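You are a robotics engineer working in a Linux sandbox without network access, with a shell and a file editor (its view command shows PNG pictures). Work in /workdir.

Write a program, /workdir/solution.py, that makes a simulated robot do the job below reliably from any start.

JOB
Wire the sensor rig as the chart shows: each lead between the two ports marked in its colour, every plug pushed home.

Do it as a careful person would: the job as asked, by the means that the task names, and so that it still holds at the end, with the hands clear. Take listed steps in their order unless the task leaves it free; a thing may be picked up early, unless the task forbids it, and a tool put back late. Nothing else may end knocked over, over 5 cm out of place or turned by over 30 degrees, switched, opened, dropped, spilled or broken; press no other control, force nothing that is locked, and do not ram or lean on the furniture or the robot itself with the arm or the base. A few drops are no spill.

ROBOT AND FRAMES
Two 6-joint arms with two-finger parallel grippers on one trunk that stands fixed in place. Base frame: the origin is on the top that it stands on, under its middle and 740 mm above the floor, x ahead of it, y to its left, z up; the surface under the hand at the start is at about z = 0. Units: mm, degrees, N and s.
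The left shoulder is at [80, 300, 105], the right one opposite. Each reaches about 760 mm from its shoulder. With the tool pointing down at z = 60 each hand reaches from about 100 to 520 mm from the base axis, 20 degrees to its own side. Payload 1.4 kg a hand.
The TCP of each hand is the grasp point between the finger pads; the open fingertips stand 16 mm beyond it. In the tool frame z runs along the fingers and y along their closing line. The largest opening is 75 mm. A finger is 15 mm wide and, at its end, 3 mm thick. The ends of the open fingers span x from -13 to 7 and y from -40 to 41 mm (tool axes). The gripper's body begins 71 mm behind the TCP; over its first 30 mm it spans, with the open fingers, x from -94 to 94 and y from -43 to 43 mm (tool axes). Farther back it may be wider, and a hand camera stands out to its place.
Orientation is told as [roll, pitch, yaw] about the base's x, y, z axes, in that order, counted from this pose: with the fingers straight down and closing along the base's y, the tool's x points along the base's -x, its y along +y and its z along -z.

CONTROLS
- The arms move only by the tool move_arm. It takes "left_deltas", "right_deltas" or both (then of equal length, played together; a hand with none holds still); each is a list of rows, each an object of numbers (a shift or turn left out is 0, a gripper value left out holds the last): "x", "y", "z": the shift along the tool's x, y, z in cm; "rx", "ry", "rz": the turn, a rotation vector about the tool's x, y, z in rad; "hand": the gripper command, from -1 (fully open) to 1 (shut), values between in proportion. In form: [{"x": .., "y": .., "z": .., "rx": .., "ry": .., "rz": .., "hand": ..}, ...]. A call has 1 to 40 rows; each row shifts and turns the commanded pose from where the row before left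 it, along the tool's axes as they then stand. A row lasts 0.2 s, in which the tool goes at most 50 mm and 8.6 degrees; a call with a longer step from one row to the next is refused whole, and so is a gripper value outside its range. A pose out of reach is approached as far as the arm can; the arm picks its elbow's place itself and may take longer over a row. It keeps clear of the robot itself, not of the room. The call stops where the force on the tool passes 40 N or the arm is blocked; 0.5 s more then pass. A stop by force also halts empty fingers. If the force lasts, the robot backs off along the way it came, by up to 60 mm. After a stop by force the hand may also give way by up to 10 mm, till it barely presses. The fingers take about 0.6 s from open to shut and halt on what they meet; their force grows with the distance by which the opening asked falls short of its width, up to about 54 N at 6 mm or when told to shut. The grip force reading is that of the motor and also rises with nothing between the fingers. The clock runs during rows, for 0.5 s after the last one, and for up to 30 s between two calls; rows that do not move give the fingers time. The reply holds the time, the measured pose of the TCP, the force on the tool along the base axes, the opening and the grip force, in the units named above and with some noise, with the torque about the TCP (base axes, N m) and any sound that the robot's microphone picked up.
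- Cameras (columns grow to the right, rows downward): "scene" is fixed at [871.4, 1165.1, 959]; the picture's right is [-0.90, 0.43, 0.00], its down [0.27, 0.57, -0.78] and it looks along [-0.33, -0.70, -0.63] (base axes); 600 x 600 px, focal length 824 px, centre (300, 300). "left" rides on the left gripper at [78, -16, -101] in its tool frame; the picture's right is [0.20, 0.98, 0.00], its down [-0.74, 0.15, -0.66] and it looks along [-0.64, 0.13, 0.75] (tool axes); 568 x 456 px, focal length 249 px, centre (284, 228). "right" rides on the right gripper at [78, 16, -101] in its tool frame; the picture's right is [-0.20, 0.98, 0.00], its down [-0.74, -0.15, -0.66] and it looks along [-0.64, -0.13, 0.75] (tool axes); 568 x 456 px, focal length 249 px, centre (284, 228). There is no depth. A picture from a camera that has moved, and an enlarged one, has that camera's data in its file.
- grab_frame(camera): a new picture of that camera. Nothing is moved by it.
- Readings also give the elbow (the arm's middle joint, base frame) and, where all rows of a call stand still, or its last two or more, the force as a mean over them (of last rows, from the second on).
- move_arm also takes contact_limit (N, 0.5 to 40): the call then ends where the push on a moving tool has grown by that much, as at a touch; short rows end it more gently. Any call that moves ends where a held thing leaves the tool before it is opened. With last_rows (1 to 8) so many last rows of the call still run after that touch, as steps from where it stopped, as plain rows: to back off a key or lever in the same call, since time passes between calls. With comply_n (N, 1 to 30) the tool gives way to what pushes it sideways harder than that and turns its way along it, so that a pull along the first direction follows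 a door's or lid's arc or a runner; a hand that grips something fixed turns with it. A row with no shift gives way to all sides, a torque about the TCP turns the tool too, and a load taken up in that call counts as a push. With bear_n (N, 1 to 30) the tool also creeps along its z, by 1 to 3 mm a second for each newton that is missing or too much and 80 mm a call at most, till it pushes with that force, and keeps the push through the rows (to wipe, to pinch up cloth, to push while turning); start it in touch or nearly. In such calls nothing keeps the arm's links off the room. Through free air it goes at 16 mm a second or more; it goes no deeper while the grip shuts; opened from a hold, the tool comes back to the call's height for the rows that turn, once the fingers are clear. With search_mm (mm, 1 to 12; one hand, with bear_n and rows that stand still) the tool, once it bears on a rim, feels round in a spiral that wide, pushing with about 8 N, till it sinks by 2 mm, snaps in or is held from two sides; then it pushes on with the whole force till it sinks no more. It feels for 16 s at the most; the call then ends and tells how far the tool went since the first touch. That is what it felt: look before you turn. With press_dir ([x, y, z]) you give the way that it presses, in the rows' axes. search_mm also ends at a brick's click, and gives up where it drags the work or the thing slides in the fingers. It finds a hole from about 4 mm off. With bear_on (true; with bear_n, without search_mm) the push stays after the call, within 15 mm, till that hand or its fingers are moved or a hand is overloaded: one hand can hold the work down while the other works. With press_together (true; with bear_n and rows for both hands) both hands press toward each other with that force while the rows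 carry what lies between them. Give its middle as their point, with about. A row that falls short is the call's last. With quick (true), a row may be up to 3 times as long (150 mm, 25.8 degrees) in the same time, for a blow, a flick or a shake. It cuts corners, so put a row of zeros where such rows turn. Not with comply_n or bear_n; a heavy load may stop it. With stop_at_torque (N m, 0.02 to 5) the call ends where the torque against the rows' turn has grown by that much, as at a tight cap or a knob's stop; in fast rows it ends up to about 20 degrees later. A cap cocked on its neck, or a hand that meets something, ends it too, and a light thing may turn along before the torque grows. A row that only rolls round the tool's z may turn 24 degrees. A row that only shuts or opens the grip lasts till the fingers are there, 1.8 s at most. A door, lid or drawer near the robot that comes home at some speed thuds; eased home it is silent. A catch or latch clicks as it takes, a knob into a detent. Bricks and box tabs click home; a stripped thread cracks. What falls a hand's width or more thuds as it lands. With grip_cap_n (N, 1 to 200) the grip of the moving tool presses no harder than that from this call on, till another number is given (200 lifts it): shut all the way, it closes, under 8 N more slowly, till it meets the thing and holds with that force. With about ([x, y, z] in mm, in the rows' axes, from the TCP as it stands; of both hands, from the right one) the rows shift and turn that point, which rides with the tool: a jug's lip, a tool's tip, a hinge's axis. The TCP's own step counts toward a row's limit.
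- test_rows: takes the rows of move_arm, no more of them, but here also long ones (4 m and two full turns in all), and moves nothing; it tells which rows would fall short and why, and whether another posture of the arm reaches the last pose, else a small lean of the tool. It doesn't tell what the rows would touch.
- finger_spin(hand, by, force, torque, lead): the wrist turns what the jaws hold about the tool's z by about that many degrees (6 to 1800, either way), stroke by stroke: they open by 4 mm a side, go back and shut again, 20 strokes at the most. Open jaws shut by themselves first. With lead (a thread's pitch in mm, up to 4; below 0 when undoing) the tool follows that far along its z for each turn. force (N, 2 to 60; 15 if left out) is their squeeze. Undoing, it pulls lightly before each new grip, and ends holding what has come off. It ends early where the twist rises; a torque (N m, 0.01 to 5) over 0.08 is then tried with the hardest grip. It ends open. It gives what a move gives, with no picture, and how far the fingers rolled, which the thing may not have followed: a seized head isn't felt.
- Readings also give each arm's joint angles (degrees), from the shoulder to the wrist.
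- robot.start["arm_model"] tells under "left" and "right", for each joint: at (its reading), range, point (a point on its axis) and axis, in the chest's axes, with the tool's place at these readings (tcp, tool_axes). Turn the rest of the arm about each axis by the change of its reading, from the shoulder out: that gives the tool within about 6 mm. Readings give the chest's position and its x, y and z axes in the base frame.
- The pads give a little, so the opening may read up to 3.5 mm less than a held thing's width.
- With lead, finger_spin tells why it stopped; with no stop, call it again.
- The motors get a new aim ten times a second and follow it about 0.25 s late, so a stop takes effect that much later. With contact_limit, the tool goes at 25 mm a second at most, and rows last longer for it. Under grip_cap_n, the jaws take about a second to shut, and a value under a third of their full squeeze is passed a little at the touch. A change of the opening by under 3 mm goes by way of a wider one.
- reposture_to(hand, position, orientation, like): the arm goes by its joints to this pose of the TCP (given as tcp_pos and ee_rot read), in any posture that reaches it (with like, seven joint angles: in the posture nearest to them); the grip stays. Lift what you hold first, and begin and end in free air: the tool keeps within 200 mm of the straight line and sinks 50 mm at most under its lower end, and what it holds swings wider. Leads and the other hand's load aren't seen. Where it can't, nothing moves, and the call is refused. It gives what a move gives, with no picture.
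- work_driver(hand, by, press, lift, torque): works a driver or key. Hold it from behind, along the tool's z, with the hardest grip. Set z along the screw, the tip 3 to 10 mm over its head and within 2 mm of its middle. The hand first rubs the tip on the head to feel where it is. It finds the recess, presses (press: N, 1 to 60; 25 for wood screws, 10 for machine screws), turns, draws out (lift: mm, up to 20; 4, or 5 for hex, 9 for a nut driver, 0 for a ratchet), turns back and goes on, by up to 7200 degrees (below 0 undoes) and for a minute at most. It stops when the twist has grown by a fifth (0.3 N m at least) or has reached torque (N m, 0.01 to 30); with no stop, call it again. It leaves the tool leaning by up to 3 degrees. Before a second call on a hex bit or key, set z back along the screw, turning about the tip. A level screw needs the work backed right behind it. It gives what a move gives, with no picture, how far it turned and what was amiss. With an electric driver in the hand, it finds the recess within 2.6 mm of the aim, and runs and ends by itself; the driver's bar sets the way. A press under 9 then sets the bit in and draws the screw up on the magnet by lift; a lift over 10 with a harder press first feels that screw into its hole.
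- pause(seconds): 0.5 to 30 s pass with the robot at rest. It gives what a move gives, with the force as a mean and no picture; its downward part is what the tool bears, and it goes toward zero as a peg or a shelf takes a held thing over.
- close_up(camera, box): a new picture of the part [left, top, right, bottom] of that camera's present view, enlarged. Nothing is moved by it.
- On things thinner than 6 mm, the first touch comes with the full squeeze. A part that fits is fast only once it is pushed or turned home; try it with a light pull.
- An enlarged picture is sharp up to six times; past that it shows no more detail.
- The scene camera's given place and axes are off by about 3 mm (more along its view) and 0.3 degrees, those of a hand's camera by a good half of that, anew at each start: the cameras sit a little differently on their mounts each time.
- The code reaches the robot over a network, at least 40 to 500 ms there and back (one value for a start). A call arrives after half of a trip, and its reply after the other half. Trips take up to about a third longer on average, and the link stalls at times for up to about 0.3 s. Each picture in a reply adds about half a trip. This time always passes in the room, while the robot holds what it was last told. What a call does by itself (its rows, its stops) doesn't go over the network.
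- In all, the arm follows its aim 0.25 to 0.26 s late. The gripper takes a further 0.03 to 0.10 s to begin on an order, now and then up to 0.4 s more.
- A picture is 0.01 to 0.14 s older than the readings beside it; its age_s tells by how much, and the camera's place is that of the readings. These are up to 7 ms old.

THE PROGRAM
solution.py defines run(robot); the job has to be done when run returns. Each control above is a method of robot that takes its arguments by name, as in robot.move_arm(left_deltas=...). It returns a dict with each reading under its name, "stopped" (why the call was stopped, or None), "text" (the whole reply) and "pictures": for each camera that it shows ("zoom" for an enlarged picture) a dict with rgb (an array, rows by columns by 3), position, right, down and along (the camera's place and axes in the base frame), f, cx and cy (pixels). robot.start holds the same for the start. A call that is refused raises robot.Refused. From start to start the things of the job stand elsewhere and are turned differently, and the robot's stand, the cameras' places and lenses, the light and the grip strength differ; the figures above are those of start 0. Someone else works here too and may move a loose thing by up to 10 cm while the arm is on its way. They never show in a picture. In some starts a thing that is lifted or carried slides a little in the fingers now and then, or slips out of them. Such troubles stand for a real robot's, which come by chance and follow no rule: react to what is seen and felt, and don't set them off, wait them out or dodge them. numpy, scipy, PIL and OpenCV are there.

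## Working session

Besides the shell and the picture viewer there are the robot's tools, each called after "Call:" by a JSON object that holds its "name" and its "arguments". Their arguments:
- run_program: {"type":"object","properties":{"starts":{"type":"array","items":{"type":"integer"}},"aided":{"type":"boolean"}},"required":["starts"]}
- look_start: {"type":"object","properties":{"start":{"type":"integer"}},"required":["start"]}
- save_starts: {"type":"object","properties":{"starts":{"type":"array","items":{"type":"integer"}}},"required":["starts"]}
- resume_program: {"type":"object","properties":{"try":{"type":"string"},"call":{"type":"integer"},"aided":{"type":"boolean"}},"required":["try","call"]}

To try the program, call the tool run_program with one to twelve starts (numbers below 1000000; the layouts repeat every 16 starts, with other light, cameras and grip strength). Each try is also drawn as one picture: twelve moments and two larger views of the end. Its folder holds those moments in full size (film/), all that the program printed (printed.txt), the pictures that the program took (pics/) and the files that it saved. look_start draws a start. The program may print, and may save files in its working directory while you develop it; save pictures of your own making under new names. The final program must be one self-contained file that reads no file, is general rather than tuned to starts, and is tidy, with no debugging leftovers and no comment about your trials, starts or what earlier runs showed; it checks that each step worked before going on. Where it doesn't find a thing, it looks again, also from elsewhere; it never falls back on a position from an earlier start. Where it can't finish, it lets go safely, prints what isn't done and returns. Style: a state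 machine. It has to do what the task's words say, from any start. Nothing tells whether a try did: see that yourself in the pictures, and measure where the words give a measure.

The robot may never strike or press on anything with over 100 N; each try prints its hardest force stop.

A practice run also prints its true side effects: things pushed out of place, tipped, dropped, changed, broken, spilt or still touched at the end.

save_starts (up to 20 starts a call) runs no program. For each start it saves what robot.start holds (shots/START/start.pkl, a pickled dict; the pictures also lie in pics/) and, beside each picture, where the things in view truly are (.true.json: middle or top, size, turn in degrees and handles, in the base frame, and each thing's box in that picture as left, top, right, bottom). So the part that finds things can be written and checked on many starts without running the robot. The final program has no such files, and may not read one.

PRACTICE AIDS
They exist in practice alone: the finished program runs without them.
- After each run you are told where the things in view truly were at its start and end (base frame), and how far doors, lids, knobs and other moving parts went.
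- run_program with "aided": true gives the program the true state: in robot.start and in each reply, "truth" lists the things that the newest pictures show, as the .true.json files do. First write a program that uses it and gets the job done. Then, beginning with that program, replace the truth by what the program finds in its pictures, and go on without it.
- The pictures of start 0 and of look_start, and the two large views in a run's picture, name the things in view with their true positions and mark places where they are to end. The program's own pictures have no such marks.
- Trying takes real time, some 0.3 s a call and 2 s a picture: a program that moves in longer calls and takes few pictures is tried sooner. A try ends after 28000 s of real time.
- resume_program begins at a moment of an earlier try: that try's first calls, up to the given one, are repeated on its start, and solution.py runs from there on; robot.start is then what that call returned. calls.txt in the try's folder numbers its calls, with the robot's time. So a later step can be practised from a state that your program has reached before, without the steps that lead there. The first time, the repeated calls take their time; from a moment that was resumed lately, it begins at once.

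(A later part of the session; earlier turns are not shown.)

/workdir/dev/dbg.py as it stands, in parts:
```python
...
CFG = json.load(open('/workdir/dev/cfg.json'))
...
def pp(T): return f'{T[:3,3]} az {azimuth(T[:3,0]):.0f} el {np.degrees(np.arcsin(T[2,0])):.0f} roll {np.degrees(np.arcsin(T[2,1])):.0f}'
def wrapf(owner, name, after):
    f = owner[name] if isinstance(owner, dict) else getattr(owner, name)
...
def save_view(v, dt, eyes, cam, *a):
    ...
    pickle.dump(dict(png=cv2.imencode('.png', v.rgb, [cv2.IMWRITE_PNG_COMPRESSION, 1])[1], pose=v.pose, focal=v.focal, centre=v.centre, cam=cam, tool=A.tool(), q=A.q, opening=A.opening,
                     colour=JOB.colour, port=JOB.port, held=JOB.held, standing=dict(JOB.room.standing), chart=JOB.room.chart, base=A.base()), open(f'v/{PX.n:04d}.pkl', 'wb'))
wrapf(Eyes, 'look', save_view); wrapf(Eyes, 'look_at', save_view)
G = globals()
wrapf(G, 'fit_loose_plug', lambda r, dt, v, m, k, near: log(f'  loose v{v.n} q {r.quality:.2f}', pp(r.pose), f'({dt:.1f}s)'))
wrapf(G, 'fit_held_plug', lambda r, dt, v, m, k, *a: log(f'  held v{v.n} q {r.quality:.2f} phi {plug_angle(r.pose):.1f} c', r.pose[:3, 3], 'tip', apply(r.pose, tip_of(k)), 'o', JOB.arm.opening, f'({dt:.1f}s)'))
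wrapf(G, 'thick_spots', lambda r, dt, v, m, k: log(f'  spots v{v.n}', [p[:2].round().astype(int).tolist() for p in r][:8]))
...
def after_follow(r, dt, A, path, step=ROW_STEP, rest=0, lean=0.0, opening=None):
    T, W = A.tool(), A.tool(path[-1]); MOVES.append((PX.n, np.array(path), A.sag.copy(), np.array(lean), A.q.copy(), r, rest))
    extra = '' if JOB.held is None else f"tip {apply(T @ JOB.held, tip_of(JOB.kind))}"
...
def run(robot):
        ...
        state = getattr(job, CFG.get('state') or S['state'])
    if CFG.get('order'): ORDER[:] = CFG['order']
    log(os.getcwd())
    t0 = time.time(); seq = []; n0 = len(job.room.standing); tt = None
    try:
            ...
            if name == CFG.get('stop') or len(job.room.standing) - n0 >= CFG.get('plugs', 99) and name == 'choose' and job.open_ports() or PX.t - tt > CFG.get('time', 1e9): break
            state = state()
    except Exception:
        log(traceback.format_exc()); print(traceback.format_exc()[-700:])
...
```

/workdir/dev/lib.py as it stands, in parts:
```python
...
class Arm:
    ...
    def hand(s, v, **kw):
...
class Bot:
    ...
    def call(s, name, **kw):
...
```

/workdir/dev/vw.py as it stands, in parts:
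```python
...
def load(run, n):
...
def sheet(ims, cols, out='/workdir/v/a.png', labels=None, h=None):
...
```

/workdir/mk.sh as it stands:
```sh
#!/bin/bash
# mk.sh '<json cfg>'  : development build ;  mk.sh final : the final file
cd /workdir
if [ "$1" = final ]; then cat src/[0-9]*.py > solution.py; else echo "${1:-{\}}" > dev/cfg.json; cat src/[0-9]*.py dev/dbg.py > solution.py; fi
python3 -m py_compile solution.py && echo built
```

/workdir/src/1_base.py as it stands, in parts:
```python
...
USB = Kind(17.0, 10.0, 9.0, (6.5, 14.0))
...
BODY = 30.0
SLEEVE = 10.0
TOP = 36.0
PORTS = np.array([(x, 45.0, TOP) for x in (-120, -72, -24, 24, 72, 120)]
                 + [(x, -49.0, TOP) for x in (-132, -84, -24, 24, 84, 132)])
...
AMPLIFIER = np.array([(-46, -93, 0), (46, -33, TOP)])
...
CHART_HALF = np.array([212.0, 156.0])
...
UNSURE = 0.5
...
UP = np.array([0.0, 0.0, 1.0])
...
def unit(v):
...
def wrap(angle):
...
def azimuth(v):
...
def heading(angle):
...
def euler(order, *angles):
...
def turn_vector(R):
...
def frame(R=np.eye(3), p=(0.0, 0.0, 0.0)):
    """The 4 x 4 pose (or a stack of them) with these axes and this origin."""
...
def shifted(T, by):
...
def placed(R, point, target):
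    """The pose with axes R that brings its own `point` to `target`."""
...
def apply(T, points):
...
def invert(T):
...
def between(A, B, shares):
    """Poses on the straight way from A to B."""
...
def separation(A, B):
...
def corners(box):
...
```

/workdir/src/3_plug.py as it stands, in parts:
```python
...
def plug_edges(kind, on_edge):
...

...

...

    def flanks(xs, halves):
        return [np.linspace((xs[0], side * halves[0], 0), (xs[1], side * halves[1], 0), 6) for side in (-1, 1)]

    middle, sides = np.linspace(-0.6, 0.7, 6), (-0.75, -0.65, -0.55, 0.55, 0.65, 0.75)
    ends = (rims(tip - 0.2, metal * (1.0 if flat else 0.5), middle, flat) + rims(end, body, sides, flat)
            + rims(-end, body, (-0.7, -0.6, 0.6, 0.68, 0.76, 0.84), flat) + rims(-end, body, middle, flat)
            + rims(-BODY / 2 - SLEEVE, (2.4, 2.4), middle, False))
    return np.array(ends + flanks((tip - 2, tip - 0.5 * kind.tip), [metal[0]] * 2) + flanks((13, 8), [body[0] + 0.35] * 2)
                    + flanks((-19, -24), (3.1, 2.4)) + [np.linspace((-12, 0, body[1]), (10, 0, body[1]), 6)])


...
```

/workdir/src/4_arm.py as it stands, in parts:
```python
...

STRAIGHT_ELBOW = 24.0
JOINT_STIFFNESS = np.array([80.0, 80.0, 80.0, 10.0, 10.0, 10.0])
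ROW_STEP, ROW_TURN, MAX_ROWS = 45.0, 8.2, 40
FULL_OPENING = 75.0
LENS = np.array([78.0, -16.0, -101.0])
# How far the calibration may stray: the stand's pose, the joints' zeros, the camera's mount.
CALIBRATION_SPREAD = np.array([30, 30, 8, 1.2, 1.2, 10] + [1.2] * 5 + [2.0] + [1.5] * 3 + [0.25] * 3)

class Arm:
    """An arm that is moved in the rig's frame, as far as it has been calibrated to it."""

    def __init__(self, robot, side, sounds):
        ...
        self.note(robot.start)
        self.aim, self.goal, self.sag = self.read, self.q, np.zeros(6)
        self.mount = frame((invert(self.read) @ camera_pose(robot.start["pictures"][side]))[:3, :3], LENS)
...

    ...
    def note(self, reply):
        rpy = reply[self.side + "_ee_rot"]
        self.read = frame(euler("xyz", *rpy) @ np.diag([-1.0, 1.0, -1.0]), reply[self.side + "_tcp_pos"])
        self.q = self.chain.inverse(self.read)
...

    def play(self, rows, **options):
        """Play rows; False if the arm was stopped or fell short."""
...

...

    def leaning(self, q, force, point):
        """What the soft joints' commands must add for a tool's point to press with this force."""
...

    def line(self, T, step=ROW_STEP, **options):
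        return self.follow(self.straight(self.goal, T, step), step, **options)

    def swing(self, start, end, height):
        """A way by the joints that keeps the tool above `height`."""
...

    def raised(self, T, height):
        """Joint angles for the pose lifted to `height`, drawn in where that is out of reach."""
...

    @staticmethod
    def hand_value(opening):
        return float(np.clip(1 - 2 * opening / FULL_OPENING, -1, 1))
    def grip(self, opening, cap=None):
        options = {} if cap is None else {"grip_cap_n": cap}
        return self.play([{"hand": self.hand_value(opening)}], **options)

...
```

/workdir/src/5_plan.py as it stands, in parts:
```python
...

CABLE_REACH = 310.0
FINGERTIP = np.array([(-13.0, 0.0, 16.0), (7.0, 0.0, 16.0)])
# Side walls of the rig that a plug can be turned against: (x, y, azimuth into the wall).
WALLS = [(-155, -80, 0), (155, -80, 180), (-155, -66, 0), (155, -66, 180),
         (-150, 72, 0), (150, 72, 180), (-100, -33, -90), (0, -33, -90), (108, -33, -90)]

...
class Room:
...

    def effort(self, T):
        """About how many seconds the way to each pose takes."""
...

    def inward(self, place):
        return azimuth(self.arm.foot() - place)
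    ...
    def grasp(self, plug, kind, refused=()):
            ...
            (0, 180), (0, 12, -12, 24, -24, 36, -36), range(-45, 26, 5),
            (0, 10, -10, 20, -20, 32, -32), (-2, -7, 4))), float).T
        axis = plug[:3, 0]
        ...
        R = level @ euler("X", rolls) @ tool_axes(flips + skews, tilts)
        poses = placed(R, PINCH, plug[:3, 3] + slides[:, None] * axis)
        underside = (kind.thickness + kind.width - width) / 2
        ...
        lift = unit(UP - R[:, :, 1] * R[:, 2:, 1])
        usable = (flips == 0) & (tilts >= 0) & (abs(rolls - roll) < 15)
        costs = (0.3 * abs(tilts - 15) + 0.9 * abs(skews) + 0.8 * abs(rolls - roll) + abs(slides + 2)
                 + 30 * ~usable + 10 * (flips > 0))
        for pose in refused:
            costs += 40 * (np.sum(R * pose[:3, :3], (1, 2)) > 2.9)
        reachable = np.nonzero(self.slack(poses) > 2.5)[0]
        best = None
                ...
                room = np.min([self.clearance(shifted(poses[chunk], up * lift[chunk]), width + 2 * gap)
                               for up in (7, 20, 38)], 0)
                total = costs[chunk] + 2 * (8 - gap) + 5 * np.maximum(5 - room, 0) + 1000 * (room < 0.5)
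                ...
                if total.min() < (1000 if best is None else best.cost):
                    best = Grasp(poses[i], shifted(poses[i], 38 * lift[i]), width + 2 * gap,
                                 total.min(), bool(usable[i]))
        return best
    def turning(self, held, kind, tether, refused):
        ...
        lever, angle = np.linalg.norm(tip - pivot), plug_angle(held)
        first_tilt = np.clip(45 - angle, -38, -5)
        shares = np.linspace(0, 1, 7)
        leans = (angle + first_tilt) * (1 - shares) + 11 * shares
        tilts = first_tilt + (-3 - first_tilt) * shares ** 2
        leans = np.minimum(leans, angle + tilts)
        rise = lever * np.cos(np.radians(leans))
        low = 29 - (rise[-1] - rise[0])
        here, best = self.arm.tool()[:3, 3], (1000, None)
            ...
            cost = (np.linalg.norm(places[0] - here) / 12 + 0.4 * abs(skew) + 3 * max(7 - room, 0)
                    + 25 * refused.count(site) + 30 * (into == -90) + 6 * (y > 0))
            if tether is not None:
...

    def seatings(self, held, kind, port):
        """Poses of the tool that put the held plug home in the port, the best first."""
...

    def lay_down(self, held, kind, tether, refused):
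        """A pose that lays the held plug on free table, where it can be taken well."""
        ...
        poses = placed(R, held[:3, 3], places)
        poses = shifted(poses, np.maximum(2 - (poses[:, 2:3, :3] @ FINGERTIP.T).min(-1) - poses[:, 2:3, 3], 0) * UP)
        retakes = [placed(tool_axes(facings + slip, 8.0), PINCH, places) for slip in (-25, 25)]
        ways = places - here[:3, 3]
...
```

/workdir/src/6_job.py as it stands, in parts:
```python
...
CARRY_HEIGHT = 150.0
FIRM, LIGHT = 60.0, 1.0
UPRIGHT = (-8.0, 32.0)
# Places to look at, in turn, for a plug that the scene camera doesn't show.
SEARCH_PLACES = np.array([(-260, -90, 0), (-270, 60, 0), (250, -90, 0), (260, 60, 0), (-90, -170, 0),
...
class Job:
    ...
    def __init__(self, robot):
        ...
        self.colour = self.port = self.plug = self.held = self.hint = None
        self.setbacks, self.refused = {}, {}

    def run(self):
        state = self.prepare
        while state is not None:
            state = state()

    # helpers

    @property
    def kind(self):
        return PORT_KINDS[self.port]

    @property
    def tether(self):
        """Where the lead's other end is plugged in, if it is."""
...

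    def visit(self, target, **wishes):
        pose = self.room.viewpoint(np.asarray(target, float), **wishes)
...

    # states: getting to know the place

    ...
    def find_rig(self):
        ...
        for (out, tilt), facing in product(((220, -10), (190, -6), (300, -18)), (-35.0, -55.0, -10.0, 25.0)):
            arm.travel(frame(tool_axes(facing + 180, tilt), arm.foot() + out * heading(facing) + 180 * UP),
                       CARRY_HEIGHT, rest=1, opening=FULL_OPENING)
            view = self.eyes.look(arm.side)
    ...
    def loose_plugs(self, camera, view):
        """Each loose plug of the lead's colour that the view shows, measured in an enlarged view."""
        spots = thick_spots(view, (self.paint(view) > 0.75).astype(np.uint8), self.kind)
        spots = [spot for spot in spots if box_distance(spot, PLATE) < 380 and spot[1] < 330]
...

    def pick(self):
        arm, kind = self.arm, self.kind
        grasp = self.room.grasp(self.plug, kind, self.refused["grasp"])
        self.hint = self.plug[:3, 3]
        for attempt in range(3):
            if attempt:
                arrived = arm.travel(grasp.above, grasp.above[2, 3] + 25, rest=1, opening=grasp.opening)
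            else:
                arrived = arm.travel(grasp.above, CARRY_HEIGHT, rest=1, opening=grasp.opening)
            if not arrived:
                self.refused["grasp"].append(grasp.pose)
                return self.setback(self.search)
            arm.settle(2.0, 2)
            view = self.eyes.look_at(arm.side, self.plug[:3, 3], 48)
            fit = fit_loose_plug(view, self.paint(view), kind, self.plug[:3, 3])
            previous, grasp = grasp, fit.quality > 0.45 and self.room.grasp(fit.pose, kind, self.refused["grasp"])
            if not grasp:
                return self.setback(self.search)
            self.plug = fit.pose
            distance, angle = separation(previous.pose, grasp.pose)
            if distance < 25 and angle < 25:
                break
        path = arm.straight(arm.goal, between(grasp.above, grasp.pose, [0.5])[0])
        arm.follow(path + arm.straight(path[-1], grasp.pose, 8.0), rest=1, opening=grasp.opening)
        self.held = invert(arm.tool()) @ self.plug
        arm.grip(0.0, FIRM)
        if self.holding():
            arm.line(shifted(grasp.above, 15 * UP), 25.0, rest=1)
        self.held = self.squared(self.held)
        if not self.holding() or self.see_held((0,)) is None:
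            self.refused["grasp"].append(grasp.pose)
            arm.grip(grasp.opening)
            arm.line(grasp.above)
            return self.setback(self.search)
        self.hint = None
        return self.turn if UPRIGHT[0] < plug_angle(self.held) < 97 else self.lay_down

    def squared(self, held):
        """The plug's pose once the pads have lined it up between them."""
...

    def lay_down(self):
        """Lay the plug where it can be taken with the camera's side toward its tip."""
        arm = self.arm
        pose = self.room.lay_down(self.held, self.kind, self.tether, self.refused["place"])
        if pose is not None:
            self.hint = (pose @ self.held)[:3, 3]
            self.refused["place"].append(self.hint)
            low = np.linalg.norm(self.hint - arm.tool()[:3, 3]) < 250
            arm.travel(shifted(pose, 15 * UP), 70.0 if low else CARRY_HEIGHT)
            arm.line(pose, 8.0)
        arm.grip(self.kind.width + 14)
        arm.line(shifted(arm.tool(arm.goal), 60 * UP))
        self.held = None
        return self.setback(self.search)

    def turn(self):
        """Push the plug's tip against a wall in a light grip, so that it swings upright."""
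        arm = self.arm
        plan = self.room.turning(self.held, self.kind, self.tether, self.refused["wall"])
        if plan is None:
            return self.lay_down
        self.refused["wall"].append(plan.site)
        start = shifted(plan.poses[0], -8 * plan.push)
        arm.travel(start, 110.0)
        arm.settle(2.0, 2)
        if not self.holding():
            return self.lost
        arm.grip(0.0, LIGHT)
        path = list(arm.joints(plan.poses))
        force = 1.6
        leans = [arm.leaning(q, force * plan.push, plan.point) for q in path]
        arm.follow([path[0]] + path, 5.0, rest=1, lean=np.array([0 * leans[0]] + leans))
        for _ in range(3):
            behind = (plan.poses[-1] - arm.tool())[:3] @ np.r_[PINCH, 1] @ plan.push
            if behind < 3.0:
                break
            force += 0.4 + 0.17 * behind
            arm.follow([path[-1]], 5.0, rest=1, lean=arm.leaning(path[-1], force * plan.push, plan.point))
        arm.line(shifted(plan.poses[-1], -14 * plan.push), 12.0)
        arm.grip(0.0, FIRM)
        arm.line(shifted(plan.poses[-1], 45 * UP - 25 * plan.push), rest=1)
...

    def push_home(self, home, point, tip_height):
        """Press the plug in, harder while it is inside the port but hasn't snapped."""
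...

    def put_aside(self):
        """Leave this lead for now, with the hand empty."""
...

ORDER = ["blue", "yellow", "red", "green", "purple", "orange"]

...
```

View /workdir/runs/019_start5/film.png

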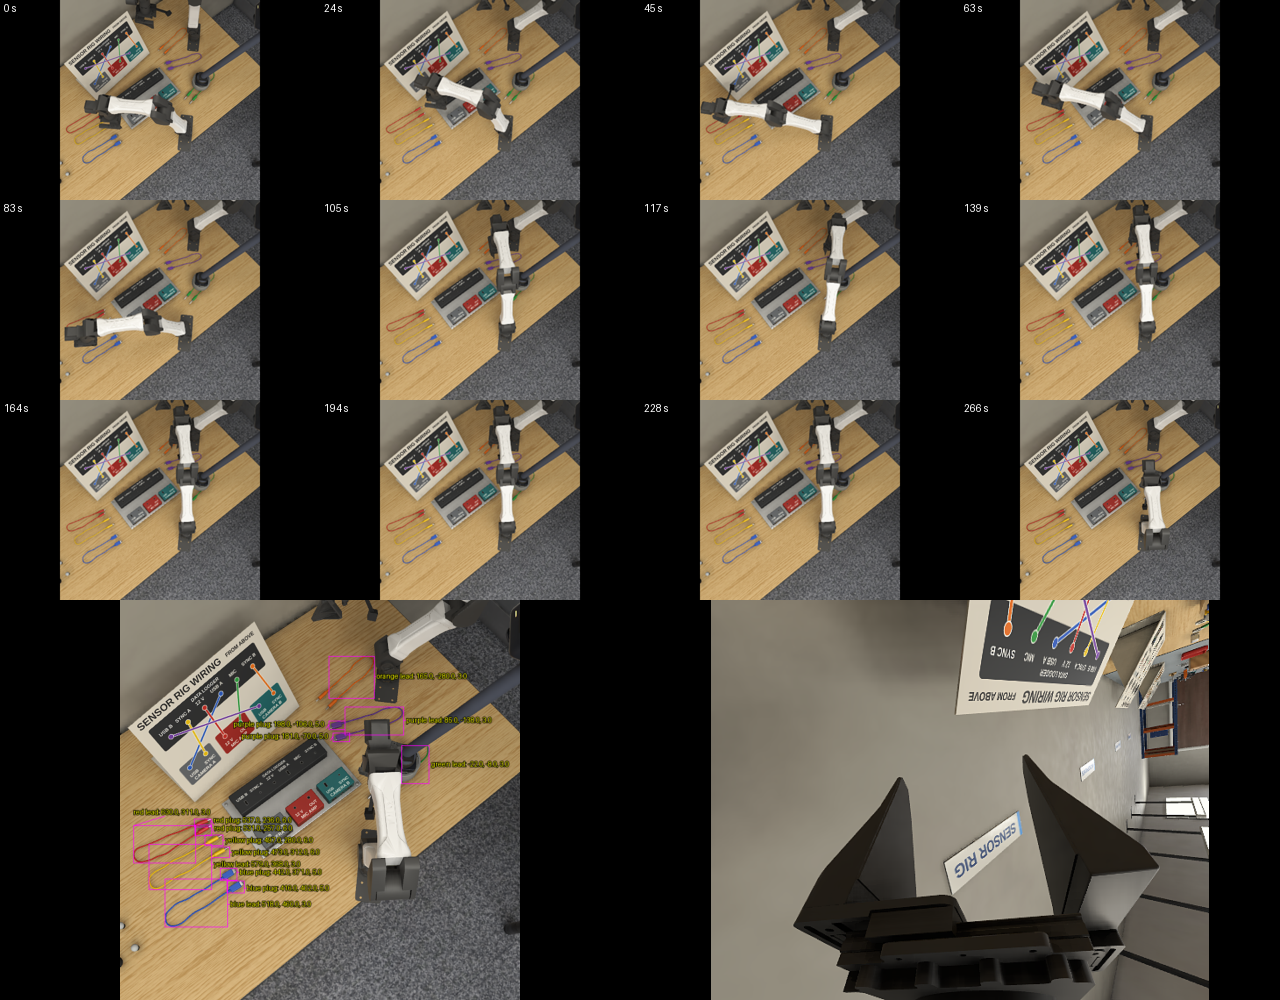

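```bash
cd /workdir && python3 - <<'EOF'
import re
def sub(path, a, b, count=1):
    s=open(path).read(); assert a in s, (path, a[:60]); open(path,'w').write(s.replace(a,b,count))
P='src/3_plug.py'
sub(P,'''    def flanks(xs, halves):
        return [np.linspace((xs[0], side * halves[0], 0), (xs[1], side * halves[1], 0), 6) for side in (-1, 1)]

    middle, sides = np.linspace(-0.6, 0.7, 6), (-0.75, -0.65, -0.55, 0.55, 0.65, 0.75)
''','''    def flanks(xs, halves, rise):
        return [np.linspace(*np.c_[xs, np.multiply(side, halves), [side * rise * flat] * 2], 6) for side in (-1, 1)]

    middle, sides = np.linspace(-0.6, 0.7, 6), np.outer((-1, 1), np.array([0.55, 0.65, 0.75]) + 0.17 * flat).ravel()
''')
sub(P,'''    return np.array(ends + flanks((tip - 2, tip - 0.5 * kind.tip), [metal[0]] * 2) + flanks((13, 8), [body[0] + 0.35] * 2)
                    + flanks((-19, -24), (3.1, 2.4)) + [np.linspace((-12, 0, body[1]), (10, 0, body[1]), 6)])''',
'''    return np.array(ends + flanks((tip - 2, tip - 0.5 * kind.tip), [metal[0]] * 2, metal[1])
                    + flanks((13, 8), [body[0] + 0.3] * 2, body[1] - 1.3) + flanks((-19, -24), (3.1, 2.4), 0)
                    + [np.linspace((-12, 0, body[1]), (10, 0, body[1]), 6)])''')
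A='src/4_arm.py'
sub(A,'STRAIGHT_ELBOW = 24.0','STRAIGHT_ELBOW = 32.0')
sub(A,'''class Arm:
''','''class Blocked(Exception):
    """The arm was stopped, or could not go where it was sent."""


class Arm:
''')
sub(A,'self.aim, self.goal, self.sag = self.read, self.q, np.zeros(6)','self.aim, self.goal, self.trim = self.read, self.q, np.zeros(3)')
s=open(A).read()
i,j=s.index('    def play(self'),s.index('    def leaning(')
s=s[:i]+'''    def call(self, control, **arguments):
        """Use one of the robot's controls and note its reply."""
        try:
            reply = getattr(self.robot, control)(**arguments)
        except self.robot.Refused as refusal:
            raise Blocked from refusal
        self.note(reply)
        self.sounds.append(str(reply.get("heard", "")))
        blocked = reply["stopped"] or any("out of reach" in key for key in reply)
        if blocked or control == "reposture_to":
            self.aim, self.goal, self.trim = self.read, self.q, np.zeros(3)
        if blocked:
            raise Blocked

    def play(self, rows, **options):
        for first in range(0, len(rows), MAX_ROWS):
            self.call("move_arm", **{self.side + "_deltas": rows[first:first + MAX_ROWS]}, **options)

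    def reposture(self, T):
        """Let the robot find its own way to the pose."""
        T = self.chain.forward(self.joints(T))
        angles = Rotation.from_matrix(T[:3, :3] @ TOOL_DOWN).as_euler("xyz", degrees=True)
        self.call("reposture_to", hand=self.side, position=T[:3, 3].tolist(), orientation=angles.tolist())

    def follow(self, path, step=ROW_STEP, rest=0, lean=0.0, opening=None):
        """Go through these joint angles, with the commands beyond them by `lean`."""
        rows, last = [], self.aim
        for pose in shifted(self.chain.forward(self.chain.within(np.array(path) + lean)), self.trim):
            distance, angle = separation(last, pose)
            count = int(max(distance / step, angle / ROW_TURN)) + 1
            for part in between(last, pose, np.arange(1, count + 1) / count):
                change = invert(last) @ part
                values = np.r_[change[:3, 3] / 10, turn_vector(change[:3, :3])]
                rows.append(dict(zip(("x", "y", "z", "rx", "ry", "rz"), values.tolist())))
                last = part
        if opening is not None:
            rows[0]["hand"] = self.hand_value(opening)
        self.aim, self.goal = last, path[-1]
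        self.play(rows + [{"x": 0.0}] * rest)

'''+s[j:]
i,j=s.index('    def line(self'),s.index('    def swing(')
s=s[:i]+'''    def line(self, T, step=ROW_STEP, **options):
        self.follow(self.straight(self.goal, T, step), step, **options)

'''+s[j:]
i,j=s.index('    def raised(self'),s.index('    @staticmethod\n    def hand_value')
s=s[:i]+'''    def raised(self, T, height, reach=1000.0):
        """Joint angles for the pose lifted to `height`, drawn in to `reach` or as far as the arm needs."""
        inward = (self.foot() - T[:3, 3]) * [1, 1, 0]
        insets = np.arange(0, 200, 10)[:, None] + max(np.linalg.norm(inward) - reach, 0)
        q = self.joints(shifted(T, max(height - T[2, 3], 0) * UP + insets * unit(inward)))
        return self.chain.within(q[np.argmax(q[:, 2] > STRAIGHT_ELBOW + 2)], 2.0)

    def settle(self, tolerance, tries=2):
        """Work off what the soft joints lack of their goal."""
        for _ in range(tries):
            lack = (self.chain.forward(self.goal) - self.read)[:3, 3]
            if np.linalg.norm(lack) < tolerance:
                break
            self.trim = np.clip(self.trim + 0.7 * lack, -6.0, 6.0)
            self.follow([self.goal])

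'''+s[j:]
s=s.replace('''        return self.play([{"hand": self.hand_value(opening)}], **options)''','''        self.play([{"hand": self.hand_value(opening)}], **options)''')
s=s.replace('euler("xyz", *rpy) @ np.diag([-1.0, 1.0, -1.0])','euler("xyz", *rpy) @ TOOL_DOWN')
s=s.replace('FULL_OPENING = 75.0\n','FULL_OPENING = 75.0\nTOOL_DOWN = np.diag([-1.0, 1.0, -1.0])\n')
open(A,'w').write(s)
EOF
cd dev && python3 t_h.py | head -3; python3 - <<'EOF'
from vw import *
ims=[]
def sq(phi): return placed(euler('Y',phi-90.),[0,0,0],PINCH)
for run,n,phi,sp in [('19_0',74,80,10),('19_0',81,22,14),('19_0',83,22,14)]:
    v=load(run,n); kind=USB
    f=fit_held_plug(v,paint_map(v.rgb,v.d['colour'],10),kind,v.d['tool'],sq(phi),np.array([sp,5,3,1]))
    im=cv2.resize((255*(v.rgb/255.)**0.6).astype(np.uint8),None,fx=2,fy=2,interpolation=cv2.INTER_CUBIC)
    for row in plug_edges(kind,False)*[1,1,-1]:
        for u in v.project(apply(v.d['tool']@f.pose,row)): cv2.circle(im,tuple(np.round(u*2+.5).astype(int)),1,(255,0,0),-1)
    ims.append(im[50:800,300:850])
sheet(ims,3)
EOF
```

```text
19_0 74 1.0 phi 93.5 [ 0.71  0.72 16.04] tip [24.66  0.72 14.57] 0.64
19_0 81 1.0 phi 23.4 [-7.08  0.87 22.18] tip [ 2.44  0.87 44.21] 0.55
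19_0 83 1.0 phi 24.0 [-7.45  0.98 22.72] tip [ 2.31  0.98 44.64] 0.55
```

View /workdir/v/a.png

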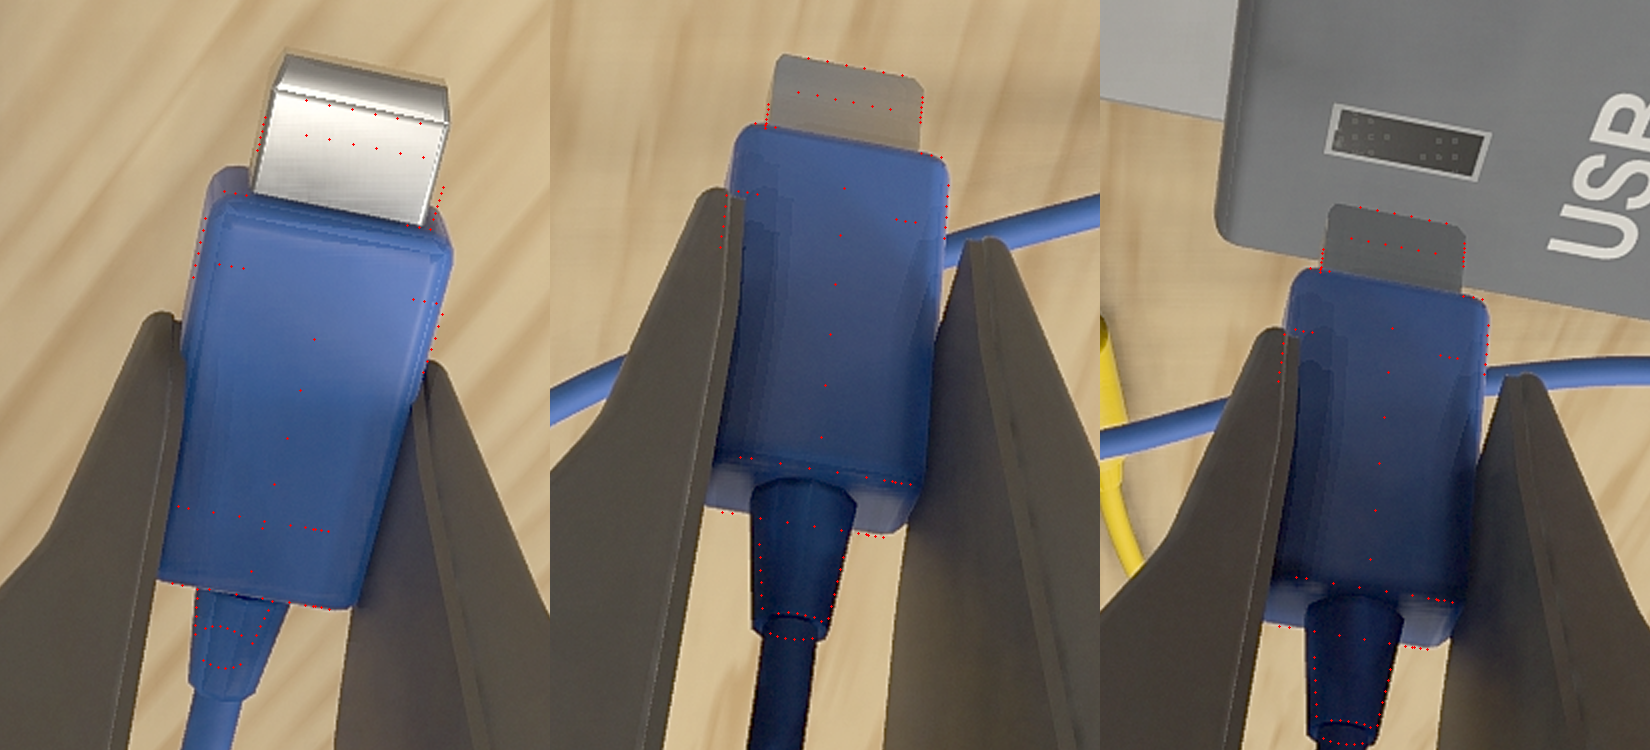

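```bash
cd /workdir && python3 - <<'EOF'
def sub(path, a, b, count=1):
    s=open(path).read(); assert a in s, (path, a[:60]); open(path,'w').write(s.replace(a,b,count))
P='src/5_plan.py'
sub(P,'CABLE_REACH = 310.0\n','''CABLE_REACH = 310.0
GRASP_TILT, GRASP_SLIDE = 5.0, 0.0
# The plug's lean from upright, and the tool's tilt, at the end of the push against the wall.
LAST_LEAN, LAST_TILT = 25.0, 3.0
''')
s=open(P).read()
i,j=s.index('    def effort('),s.index('    def inward(')
s=s[:i]+'''    def route(self, T, height):
        """Joint angles up to `height`, across and down to the pose; drawn in where room is short."""
        arm, ways = self.arm, []
        for reach in (1000.0, 420.0, 340.0):
            up, over = arm.raised(arm.tool(arm.goal), height, reach), arm.raised(T, height, reach)
            across = arm.swing(up, over, height)
            ways.append((min(self.clearance(arm.tool(np.array(across)), arm.opening).min(), 12) + reach / 500,
                         arm.straight(arm.goal, arm.tool(up)) + across + arm.straight(over, T)))
        return max(ways, key=lambda way: way[0])[1]

'''+s[j:]
open(P,'w').write(s)
sub(P,"(0, 10, -10, 20, -20, 32, -32), (-2, -7, 4))), float).T","(0, 10, -10, 20, -20), (0, -5, 5))), float).T")
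sub(P,"plug[:3, 3] + slides[:, None] * axis)","plug[:3, 3] + (GRASP_SLIDE + slides[:, None]) * axis)")
sub(P,'''        usable = (flips == 0) & (tilts >= 0) & (abs(rolls - roll) < 15)
        costs = (0.3 * abs(tilts - 15) + 0.9 * abs(skews) + 0.8 * abs(rolls - roll) + abs(slides + 2)
''','''        aboves = shifted(poses, 35 * lift)
        usable = (flips == 0) & (tilts >= -5) & (abs(rolls - roll) < 15)
        costs = (0.4 * abs(tilts - GRASP_TILT) + 0.9 * abs(skews) + 0.8 * abs(rolls - roll) + 1.5 * abs(slides)
''')
sub(P,"reachable = np.nonzero(self.slack(poses) > 2.5)[0]","reachable = np.nonzero((self.slack(poses) > 2.5) & (self.slack(aboves) > 0))[0]")
sub(P,"for up in (7, 20, 38)]","for up in (7, 20, 35)]")
sub(P,'''                    best = Grasp(poses[i], shifted(poses[i], 38 * lift[i]), width + 2 * gap,
                                 total.min(), bool(usable[i]))''','''                    best = Grasp(poses[i], aboves[i], width + 2 * gap, total.min(), bool(usable[i]))''')
sub(P,'''        first_tilt = np.clip(45 - angle, -38, -5)
        shares = np.linspace(0, 1, 7)
        leans = (angle + first_tilt) * (1 - shares) + 11 * shares
        tilts = first_tilt + (-3 - first_tilt) * shares ** 2
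''','''        first_tilt = np.clip(48 - angle, -40, LAST_TILT)
        shares = np.linspace(0, 1, 7)
        leans = (angle + first_tilt) * (1 - shares) + LAST_LEAN * shares
        tilts = first_tilt + (LAST_TILT - first_tilt) * shares ** 2
''')
sub(P,"low = 29 - (rise[-1] - rise[0])","low = 27 - (rise[-1] - rise[0])")
sub(P,"+ 25 * refused.count(site)","+ 6 * refused.count(site)")
s=open(P).read()
i,j=s.index('    def seatings('),s.index('    def lay_down(')
s=s[:i]+'''    def seating(self, held, kind, port):
        """The tool's pose that puts the held plug home in the port with the least twist, or None."""
        spins = np.arange(0, 360, 180.0 if kind is USB else 7.5)
        poses = np.array([seated(port, spin) for spin in spins]) @ invert(held)
        room = self.clearance(shifted(poses, 4 * UP), self.arm.opening + 10)
        slack = np.minimum(self.slack(poses), self.slack(shifted(poses, (kind.tip + 15) * UP)))
        twists = wrap(azimuth(poses[:, :3, 0]) - azimuth(self.arm.tool(self.arm.goal)[:3, 0]))
        costs = (abs(twists) / 8 + 2 * np.maximum(10 - room, 0) + np.maximum(10 - slack, 0)
                 + 1000 * ((slack < 1) | (room < -2)))
        return poses[np.argmin(costs)] if costs.min() < 1000 else None

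'''+s[j:]
s=s.replace('''        poses = shifted(poses, np.maximum(2 - (poses[:, 2:3, :3] @ FINGERTIP.T).min(-1) - poses[:, 2:3, 3], 0) * UP)
''','''        lowest = poses[:, 2:3, :3] @ np.vstack([FINGERTIP, *(apply(held, part) for part in PARTS[kind])]).T
        poses = shifted(poses, (1 - lowest.min(-1) - poses[:, 2:3, 3]) * UP)
''')
open(P,'w').write(s)

J='src/6_job.py'
s=open(J).read()
i,j=s.index('    def run(self)'),s.index('    # helpers')
s=s[:i]+'''    def run(self):
        state = self.prepare
        while state is not None:
            state = self.step(state)

    def step(self, state):
        try:
            return state()
        except Blocked:
            self.blockings += 1
            return self.back_off if self.blockings < 40 else self.give_up

'''+s[j:]
s=s.replace("        self.setbacks, self.refused = {}, {}\n","        self.setbacks, self.refused, self.blockings = {}, {}, 0\n")
i,j=s.index('    def visit('),s.index('    # states: getting to know')
s=s[:i]+'''    def go(self, T, height=CARRY_HEIGHT, **options):
        self.arm.trim = np.zeros(3)
        self.arm.follow(self.room.route(T, height), **options)

    def visit(self, target, **wishes):
        pose = self.room.viewpoint(np.asarray(target, float), **wishes)
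        if pose is not None:
            self.go(pose, min(CARRY_HEIGHT, pose[2, 3]), rest=1)
        return pose is not None

    def paint(self, view):
        """Where the lead's paint shows; UNSURE where the chart or the rig could mislead."""
        mask = paint_map(view.rgb, self.colour)
        sheet = corners(np.array([[*-CHART_HALF - 6, 0], [*CHART_HALF + 6, 1]]))
        others = [apply(self.room.chart, sheet)]
        if self.colour == "red":
            others.append(corners(AMPLIFIER + [[-3], [3]]))
        for port, colour in self.room.standing.items():
            if colour == self.colour:
                others.append(PORTS[port] + corners(np.array([(-11, -11, -2), (11, 11, BODY + SLEEVE)])))
        for points in others:
            mask[hull_mask(view, points) & (mask > 0)] = UNSURE
        return mask

    def holding(self):
        kind = self.kind
        return kind.thickness - 3.5 < self.arm.opening < kind.width + 3.0

    def see_held(self, spread, ahead=0.0):
        """Measure how the plug sits in the hand; returns the view, or None if the plug isn't there."""
        if not self.holding():
            return None
        aim = apply(self.arm.tool() @ self.held, [(self.kind.tip + ahead) / 2 - 8, 0, 0])
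        view = self.eyes.look_at(self.arm.side, aim, 30 + (self.kind.tip + ahead) / 2)
        fit = fit_held_plug(view, paint_map(view.rgb, self.colour, 10), self.kind, self.arm.tool(),
                            self.held, np.array(spread))
        if fit.quality < 0.4:
            return None
        self.held = fit.pose
        return view

    def next_for_held(self):
        """The state that suits the way the plug sits in the hand."""
        angle = plug_angle(self.held)
        if UPRIGHT[0] < angle < UPRIGHT[1]:
            return self.insert
        return self.turn if 0 < angle < 102 else self.lay_down

'''+s[j:]
s=s.replace('''            arm.travel(frame(tool_axes(facing + 180, tilt), arm.foot() + out * heading(facing) + 180 * UP),
                       CARRY_HEIGHT, rest=1, opening=FULL_OPENING)''','''            T = frame(tool_axes(facing + 180, tilt), arm.foot() + out * heading(facing) + 180 * UP)
            up = arm.raised(arm.tool(), CARRY_HEIGHT)
            arm.follow([up] + arm.swing(up, arm.joints(T), CARRY_HEIGHT), rest=1, opening=FULL_OPENING)''')
s=s.replace("thick_spots(view, (self.paint(view) > 0.75).astype(np.uint8), self.kind)","thick_spots(view, self.paint(view), self.kind)")
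i,j=s.index('    def pick(self)'),s.index('    def squared(')
s=s[:i]+'''    def pick(self):
        arm, kind = self.arm, self.kind
        grasp = self.room.grasp(self.plug, kind, self.refused["grasp"])
        if grasp is None:
            return self.setback(self.search)
        self.hint = self.plug[:3, 3]
        for _ in range(3):
            near = np.linalg.norm(self.hint - arm.tool()[:3, 3]) < 90
            self.go(grasp.above, grasp.above[2, 3] + 25 if near else CARRY_HEIGHT, rest=1, opening=grasp.opening)
            view = self.eyes.look_at(arm.side, self.plug[:3, 3], 48)
            fit = fit_loose_plug(view, self.paint(view), kind, self.plug[:3, 3])
            previous, grasp = grasp, fit.quality > 0.45 and self.room.grasp(fit.pose, kind, self.refused["grasp"])
            if not grasp:
                return self.setback(self.search)
            self.plug = fit.pose
            distance, angle = separation(previous.pose, grasp.pose)
            if distance < 25 and angle < 25:
                break
        self.refused["grasp"].append(grasp.pose)
        path = arm.straight(arm.goal, between(grasp.above, grasp.pose, [0.5])[0])
        arm.follow(path + arm.straight(path[-1], grasp.pose, 8.0), rest=1, opening=grasp.opening)
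        arm.settle(1.5, 1)
        held = invert(arm.tool()) @ self.plug
        arm.grip(0.0, FIRM)
        if self.holding():
            self.held = self.squared(held)
            arm.line(shifted(grasp.above, 10 * UP), 25.0, rest=1)
            if self.see_held((5, 3, 2.5, 1)) is not None:
                self.refused["grasp"].pop()
                self.hint = None
                return self.next_for_held()
            arm.line(shifted(grasp.pose, 5 * UP), 25.0)
        self.held = None
        arm.grip(grasp.opening)
        arm.line(grasp.above)
        return self.setback(self.search)

'''+s[j:]
i,j=s.index('    def lay_down(self)'),s.index('    def push_home(')
s=s[:i]+'''    def lay_down(self):
        """Lay the plug where it can be taken with the camera's side toward its tip."""
        arm = self.arm
        pose = self.room.lay_down(self.held, self.kind, self.tether, self.refused["place"])
        if pose is not None:
            self.hint = (pose @ self.held)[:3, 3]
            self.refused["place"].append(self.hint)
            low = np.linalg.norm(self.hint - arm.tool()[:3, 3]) < 300 and self.hint[0] * arm.tool()[0, 3] > 175 ** 2
            self.go(shifted(pose, 15 * UP), 70.0 if low else CARRY_HEIGHT)
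            arm.line(pose, 8.0)
        plug = arm.tool() @ self.held
        self.plug, self.held = frame(euler("Z", azimuth(plug[:3, 0])), plug[:3, 3] * [1, 1, 0] + 6 * UP), None
        arm.grip(self.kind.width + 14)
        arm.line(shifted(arm.tool(arm.goal), 50 * UP))
        return self.setback(self.pick)

    def turn(self):
        """Push the plug's tip against a wall in a light grip, so that it swings upright."""
        arm = self.arm
        plan = self.room.turning(self.held, self.kind, self.tether, self.refused["wall"])
        if plan is None:
            return self.lay_down
        self.refused["wall"].append(plan.site)
        start = shifted(plan.poses[0], -8 * plan.push)
        beside = (start - arm.tool())[:3, 3] @ plan.push > -5
        self.go(start, start[2, 3] + 15 if beside else 120.0)
        arm.settle(2.5)
        if not self.holding():
            return self.lost
        arm.grip(0.0, LIGHT)
        path, force = list(arm.joints(plan.poses)), TURN_FORCE
        leans = [arm.leaning(q, force * plan.push, plan.point) for q in path]
        arm.follow([path[0]] + path, 5.0, rest=1, lean=np.array([0 * leans[0]] + leans))
        for _ in range(4):
            behind = (plan.poses[-1] - arm.tool())[:3] @ np.r_[PINCH, 1] @ plan.push
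            if behind < 2.5:
                break
            force += 0.2 + 0.12 * behind
            arm.follow([path[-1]], 5.0, rest=1, lean=arm.leaning(path[-1], force * plan.push, plan.point))
        arm.line(shifted(plan.poses[-1], -12 * plan.push), 12.0)
        arm.grip(0.0, FIRM)
        self.held = placed(euler("Y", LAST_LEAN - LAST_TILT - plug_angle(self.held)), PINCH, PINCH) @ self.held
        arm.line(shifted(plan.poses[-1], 20 * UP - 35 * plan.push), rest=1)
        if self.see_held((16, 7, 6, 1)) is None:
            return self.lost
        following = self.next_for_held()
        return following if following == self.insert else self.setback(following)

    def lost(self):
        """The plug has left the grip, or sits in it so that it can't be made out."""
        if self.arm.opening > 2.0:
            return self.lay_down
        self.hint, self.held = self.arm.tool()[:3, 3] * [1, 1, 0], None
        self.arm.grip(30.0, FIRM)
        return self.setback(self.search)

    def insert(self):
        arm, kind, port = self.arm, self.kind, self.port

        def tip_height():
            return apply(arm.tool() @ self.held, tip_of(kind))[2] - TOP

        for attempt, step in enumerate(RETRY_STEPS):
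            home = self.room.seating(self.held, kind, port)
            if home is None:
                break
            hover = shifted(home, (kind.tip + 10) * UP)
            if attempt == 0:
                self.go(hover, hover[2, 3] + 45, rest=1)
            else:
                arm.line(hover, 20.0, rest=1)
            view = self.see_held((5, 3, 2, 0.7), 16)
            if view is None:
                return self.lost
            if not UPRIGHT[0] - 5 < plug_angle(self.held) < UPRIGHT[1] + 5:
                return self.setback(self.next_for_held())
            home = self.room.seating(self.held, kind, port)
            if home is None:
                break
            seen = port_sightings(view, port, 4.0)
            offset = seen[0][0] - PORTS[port] if seen and seen[0][1] > 0.6 else np.zeros(3)
            ahead = heading(azimuth(home[:3, 0]))
            home = shifted(home, offset + step[0] * ahead + step[1] * np.cross(UP, ahead))
            arm.line(shifted(home, (kind.tip + 4) * UP), 8.0)
            arm.settle(0.8, 3)
            arm.line(shifted(home, (kind.tip - 5) * UP), 4.0, rest=1)
            self.sounds.clear()
            if self.push_home(home, apply(self.held, tip_of(kind)), tip_height):
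                return self.release
        arm.line(shifted(arm.tool(arm.goal), (kind.tip + 10) * UP), 20.0)
        return self.setback(self.lay_down)

'''+s[j:]
i,j=s.index('    def put_aside('),s.index('ORDER = [')
s=s[:i]+'''    def back_off(self):
        """Get clear after a stop, and take the work up again."""
        arm = self.arm
        try:
            arm.line(shifted(arm.tool(), 40 * UP), 20.0)
            arm.follow(arm.straight(arm.goal, arm.tool(arm.raised(arm.tool(), 120.0, 400.0))))
        except Blocked:
            arm.reposture(arm.tool(arm.raised(frame(tool_axes(self.room.inward(arm.tool()[:3, 3]), -15.0),
                                                    arm.tool()[:3, 3]), CARRY_HEIGHT, 300.0)))
        if not self.wiring:
            return self.find_rig if not arm.sightings else self.study_chart
        if self.held is None:
            arm.grip(30.0, FIRM)
            return self.setback(self.search)
        arm.grip(0.0, FIRM)
        return self.lost if self.see_held((20, 7, 6, 1)) is None else self.setback(self.next_for_held())

    def put_aside(self):
        """Leave this lead for now, with the hand empty."""
        self.setbacks[self.colour] = (self.setbacks.get(self.colour, 0) + 11) // 12 * 12 or 12
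        if self.held is not None:
            self.lay_down()
        self.hint = None
        return self.choose

    def finish(self):
        self.visit(SEARCH_PLACES[-1])
        return self.report

    def give_up(self):
        try:
            self.arm.grip(FULL_OPENING / 2)
        except Blocked:
            print("The hand could not be opened.")
        return self.report

    def report(self):
        for colour, port in self.open_ports():
            print(f"Not done: the {colour} plug is not home in port {port + 1}.")
        return None


'''+s[j:]
s=s.replace('FIRM, LIGHT = 60.0, 1.0\n','FIRM, LIGHT = 60.0, 1.0\nTURN_FORCE = 1.2\n').replace('UPRIGHT = (-8.0, 32.0)','UPRIGHT = (-8.0, 33.0)')
open(J,'w').write(s)

D='dev/dbg.py'
sub(D,"base=A.base()), open","base=A.base(), truth=PX.truth), open")
sub(D,"MOVES.append((PX.n, np.array(path), A.sag.copy(),","MOVES.append((PX.n, np.array(path), A.trim.copy(),")
sub(D,"            state = state()\n","            state = job.step(state)\n")
sub(D,"    if CFG.get('order'): ORDER[:] = CFG['order']\n","    if CFG.get('order'): ORDER[:] = CFG['order']\n    G.update(CFG.get('set', {}))\n")
sub(D,"""'o', JOB.arm.opening, f'({dt:.1f}s)'))""","""'o', JOB.arm.opening, f'({dt:.1f}s)', truth_near(JOB.arm.tool() @ r.pose)))""")
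sub(D,"""pp(r.pose), f'({dt:.1f}s)'))""","""pp(r.pose), f'({dt:.1f}s)', truth_near(r.pose)))""")
sub(D,"def wrapf(","""def truth_near(T):
    return ''
def wrapf(""")
EOF
python3 -c "
import json; d=json.load(open('/workdir/shots/0/pics/000_scene.true.json')) if False else None
import glob; f=glob.glob('/workdir/shots/0/**/*.true.json',recursive=True); print(f); d=json.load(open([x for x in f if 'scene' in x][0])); print(json.dumps(d)[:1500])"; grep -rn -i "plug" runs/01[0-7]*/printed.txt | grep -i -E "tilt|turn" | head -3
```

```text
['/workdir/shots/0/pics/000_scene.true.json', '/workdir/shots/0/pics/000_right.true.json', '/workdir/shots/0/pics/000_left.true.json']
{"time_s": 0.0, "things": [{"name": "blue lead", "centre": [433.0, 585.0, 3.0], "corners": [[386.0, 502.0, 5.0], [425.0, 490.0, 5.0], [471.0, 651.0, 2.0], [439.0, 663.0, 2.0]], "top_z": 5.0, "box": [379, 456, 438, 563]}, {"name": "blue plug", "centre": [380.0, 481.0, 5.0], "size": [17.0, 10.0, 49.0], "yaw": -18.0, "tilt": 90, "foot_top_z": [0.0, 10.0], "box": [395, 432, 410, 458]}, {"name": "blue plug", "centre": [418.0, 469.0, 5.0], "size": [17.0, 10.0, 49.0], "yaw": -18.0, "tilt": 90, "foot_top_z": [0.0, 10.0], "box": [369, 434, 384, 461]}, {"name": "yellow lead", "centre": [617.0, 454.0, 3.0], "corners": [[546.0, 391.0, 5.0], [578.0, 367.0, 5.0], [675.0, 508.0, 2.0], [652.0, 529.0, 2.0]], "top_z": 6.0, "box": [223, 436, 278, 539]}, {"name": "yellow plug", "centre": [531.0, 371.0, 6.0], "size": [11.0, 11.0, 54.0], "yaw": -37.0, "tilt": 90, "foot_top_z": [0.0, 11.0], "box": [275, 414, 286, 441]}, {"name": "yellow plug", "centre": [563.0, 347.0, 6.0], "size": [11.0, 11.0, 54.0], "yaw": -37.0, "tilt": 90, "foot_top_z": [0.0, 11.0], "box": [250, 411, 261, 438]}, {"name": "red lead", "centre": [678.0, 392.0, 3.0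], "corners": [[599.0, 338.0, 6.0], [628.0, 310.0, 6.0], [745.0, 439.0, 2.0], [721.0, 459.0, 2.0]], "top_z": 6.0, "box": [159, 421, 232, 520]}, {"name": "red plug", "centre": [584.0, 321.0, 6.0], "size": [12.0, 12.0, 50.0], "yaw": -43.0, "tilt": 90, "foot_top_z": [0.0, 12.0], "box": [229, 405, 244, 428]}, {"name": "red plug", "centre": [613.0, 294.0, 6.0], "size": [12.0, 
```

```bash
cd /workdir && python3 - <<'EOF'
def sub(path, a, b, count=1):
    s=open(path).read(); assert a in s, (path, a[:60]); open(path,'w').write(s.replace(a,b,count))
D='dev/dbg.py'
sub(D,"""    return ''
def wrapf(""","""    if not PX.truth: return ''
    c = apply(T, [(JOB.kind.tip - 10) / 2, 0, 0]); B = JOB.arm.base()
    things = PX.truth['things'] if isinstance(PX.truth, dict) else PX.truth
    ts = [t for t in things if t['name'] == JOB.colour + ' plug' and 'centre' in t]
    if not ts: return 'T none'
    t = min(ts, key=lambda t: np.linalg.norm(apply(B, t['centre']) - c))
    return f"T dz {c[2] - t['centre'][2]:.1f} dxy {(c - apply(B, t['centre']))[:2].round()} tilt {np.degrees(np.arccos(-T[2, 0])):.1f}/{t.get('tilt')}"
def wrapf(""")
EOF
./mk.sh '{"time":230,"by":{"1":{"order":["yellow","blue","red","green","purple","orange"]},"2":{"order":["red","yellow","blue","green","purple","orange"]},"3":{"order":["green","purple","orange","blue","yellow","red"]},"4":{"order":["purple","orange","green","blue","yellow","red"]},"5":{"order":["orange","purple","green","blue","yellow","red"]},"7":{"order":["yellow","red","blue","green","purple","orange"]},"8":{"order":["green","orange","purple","blue","yellow","red"]}}}'
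```

```text
built
```

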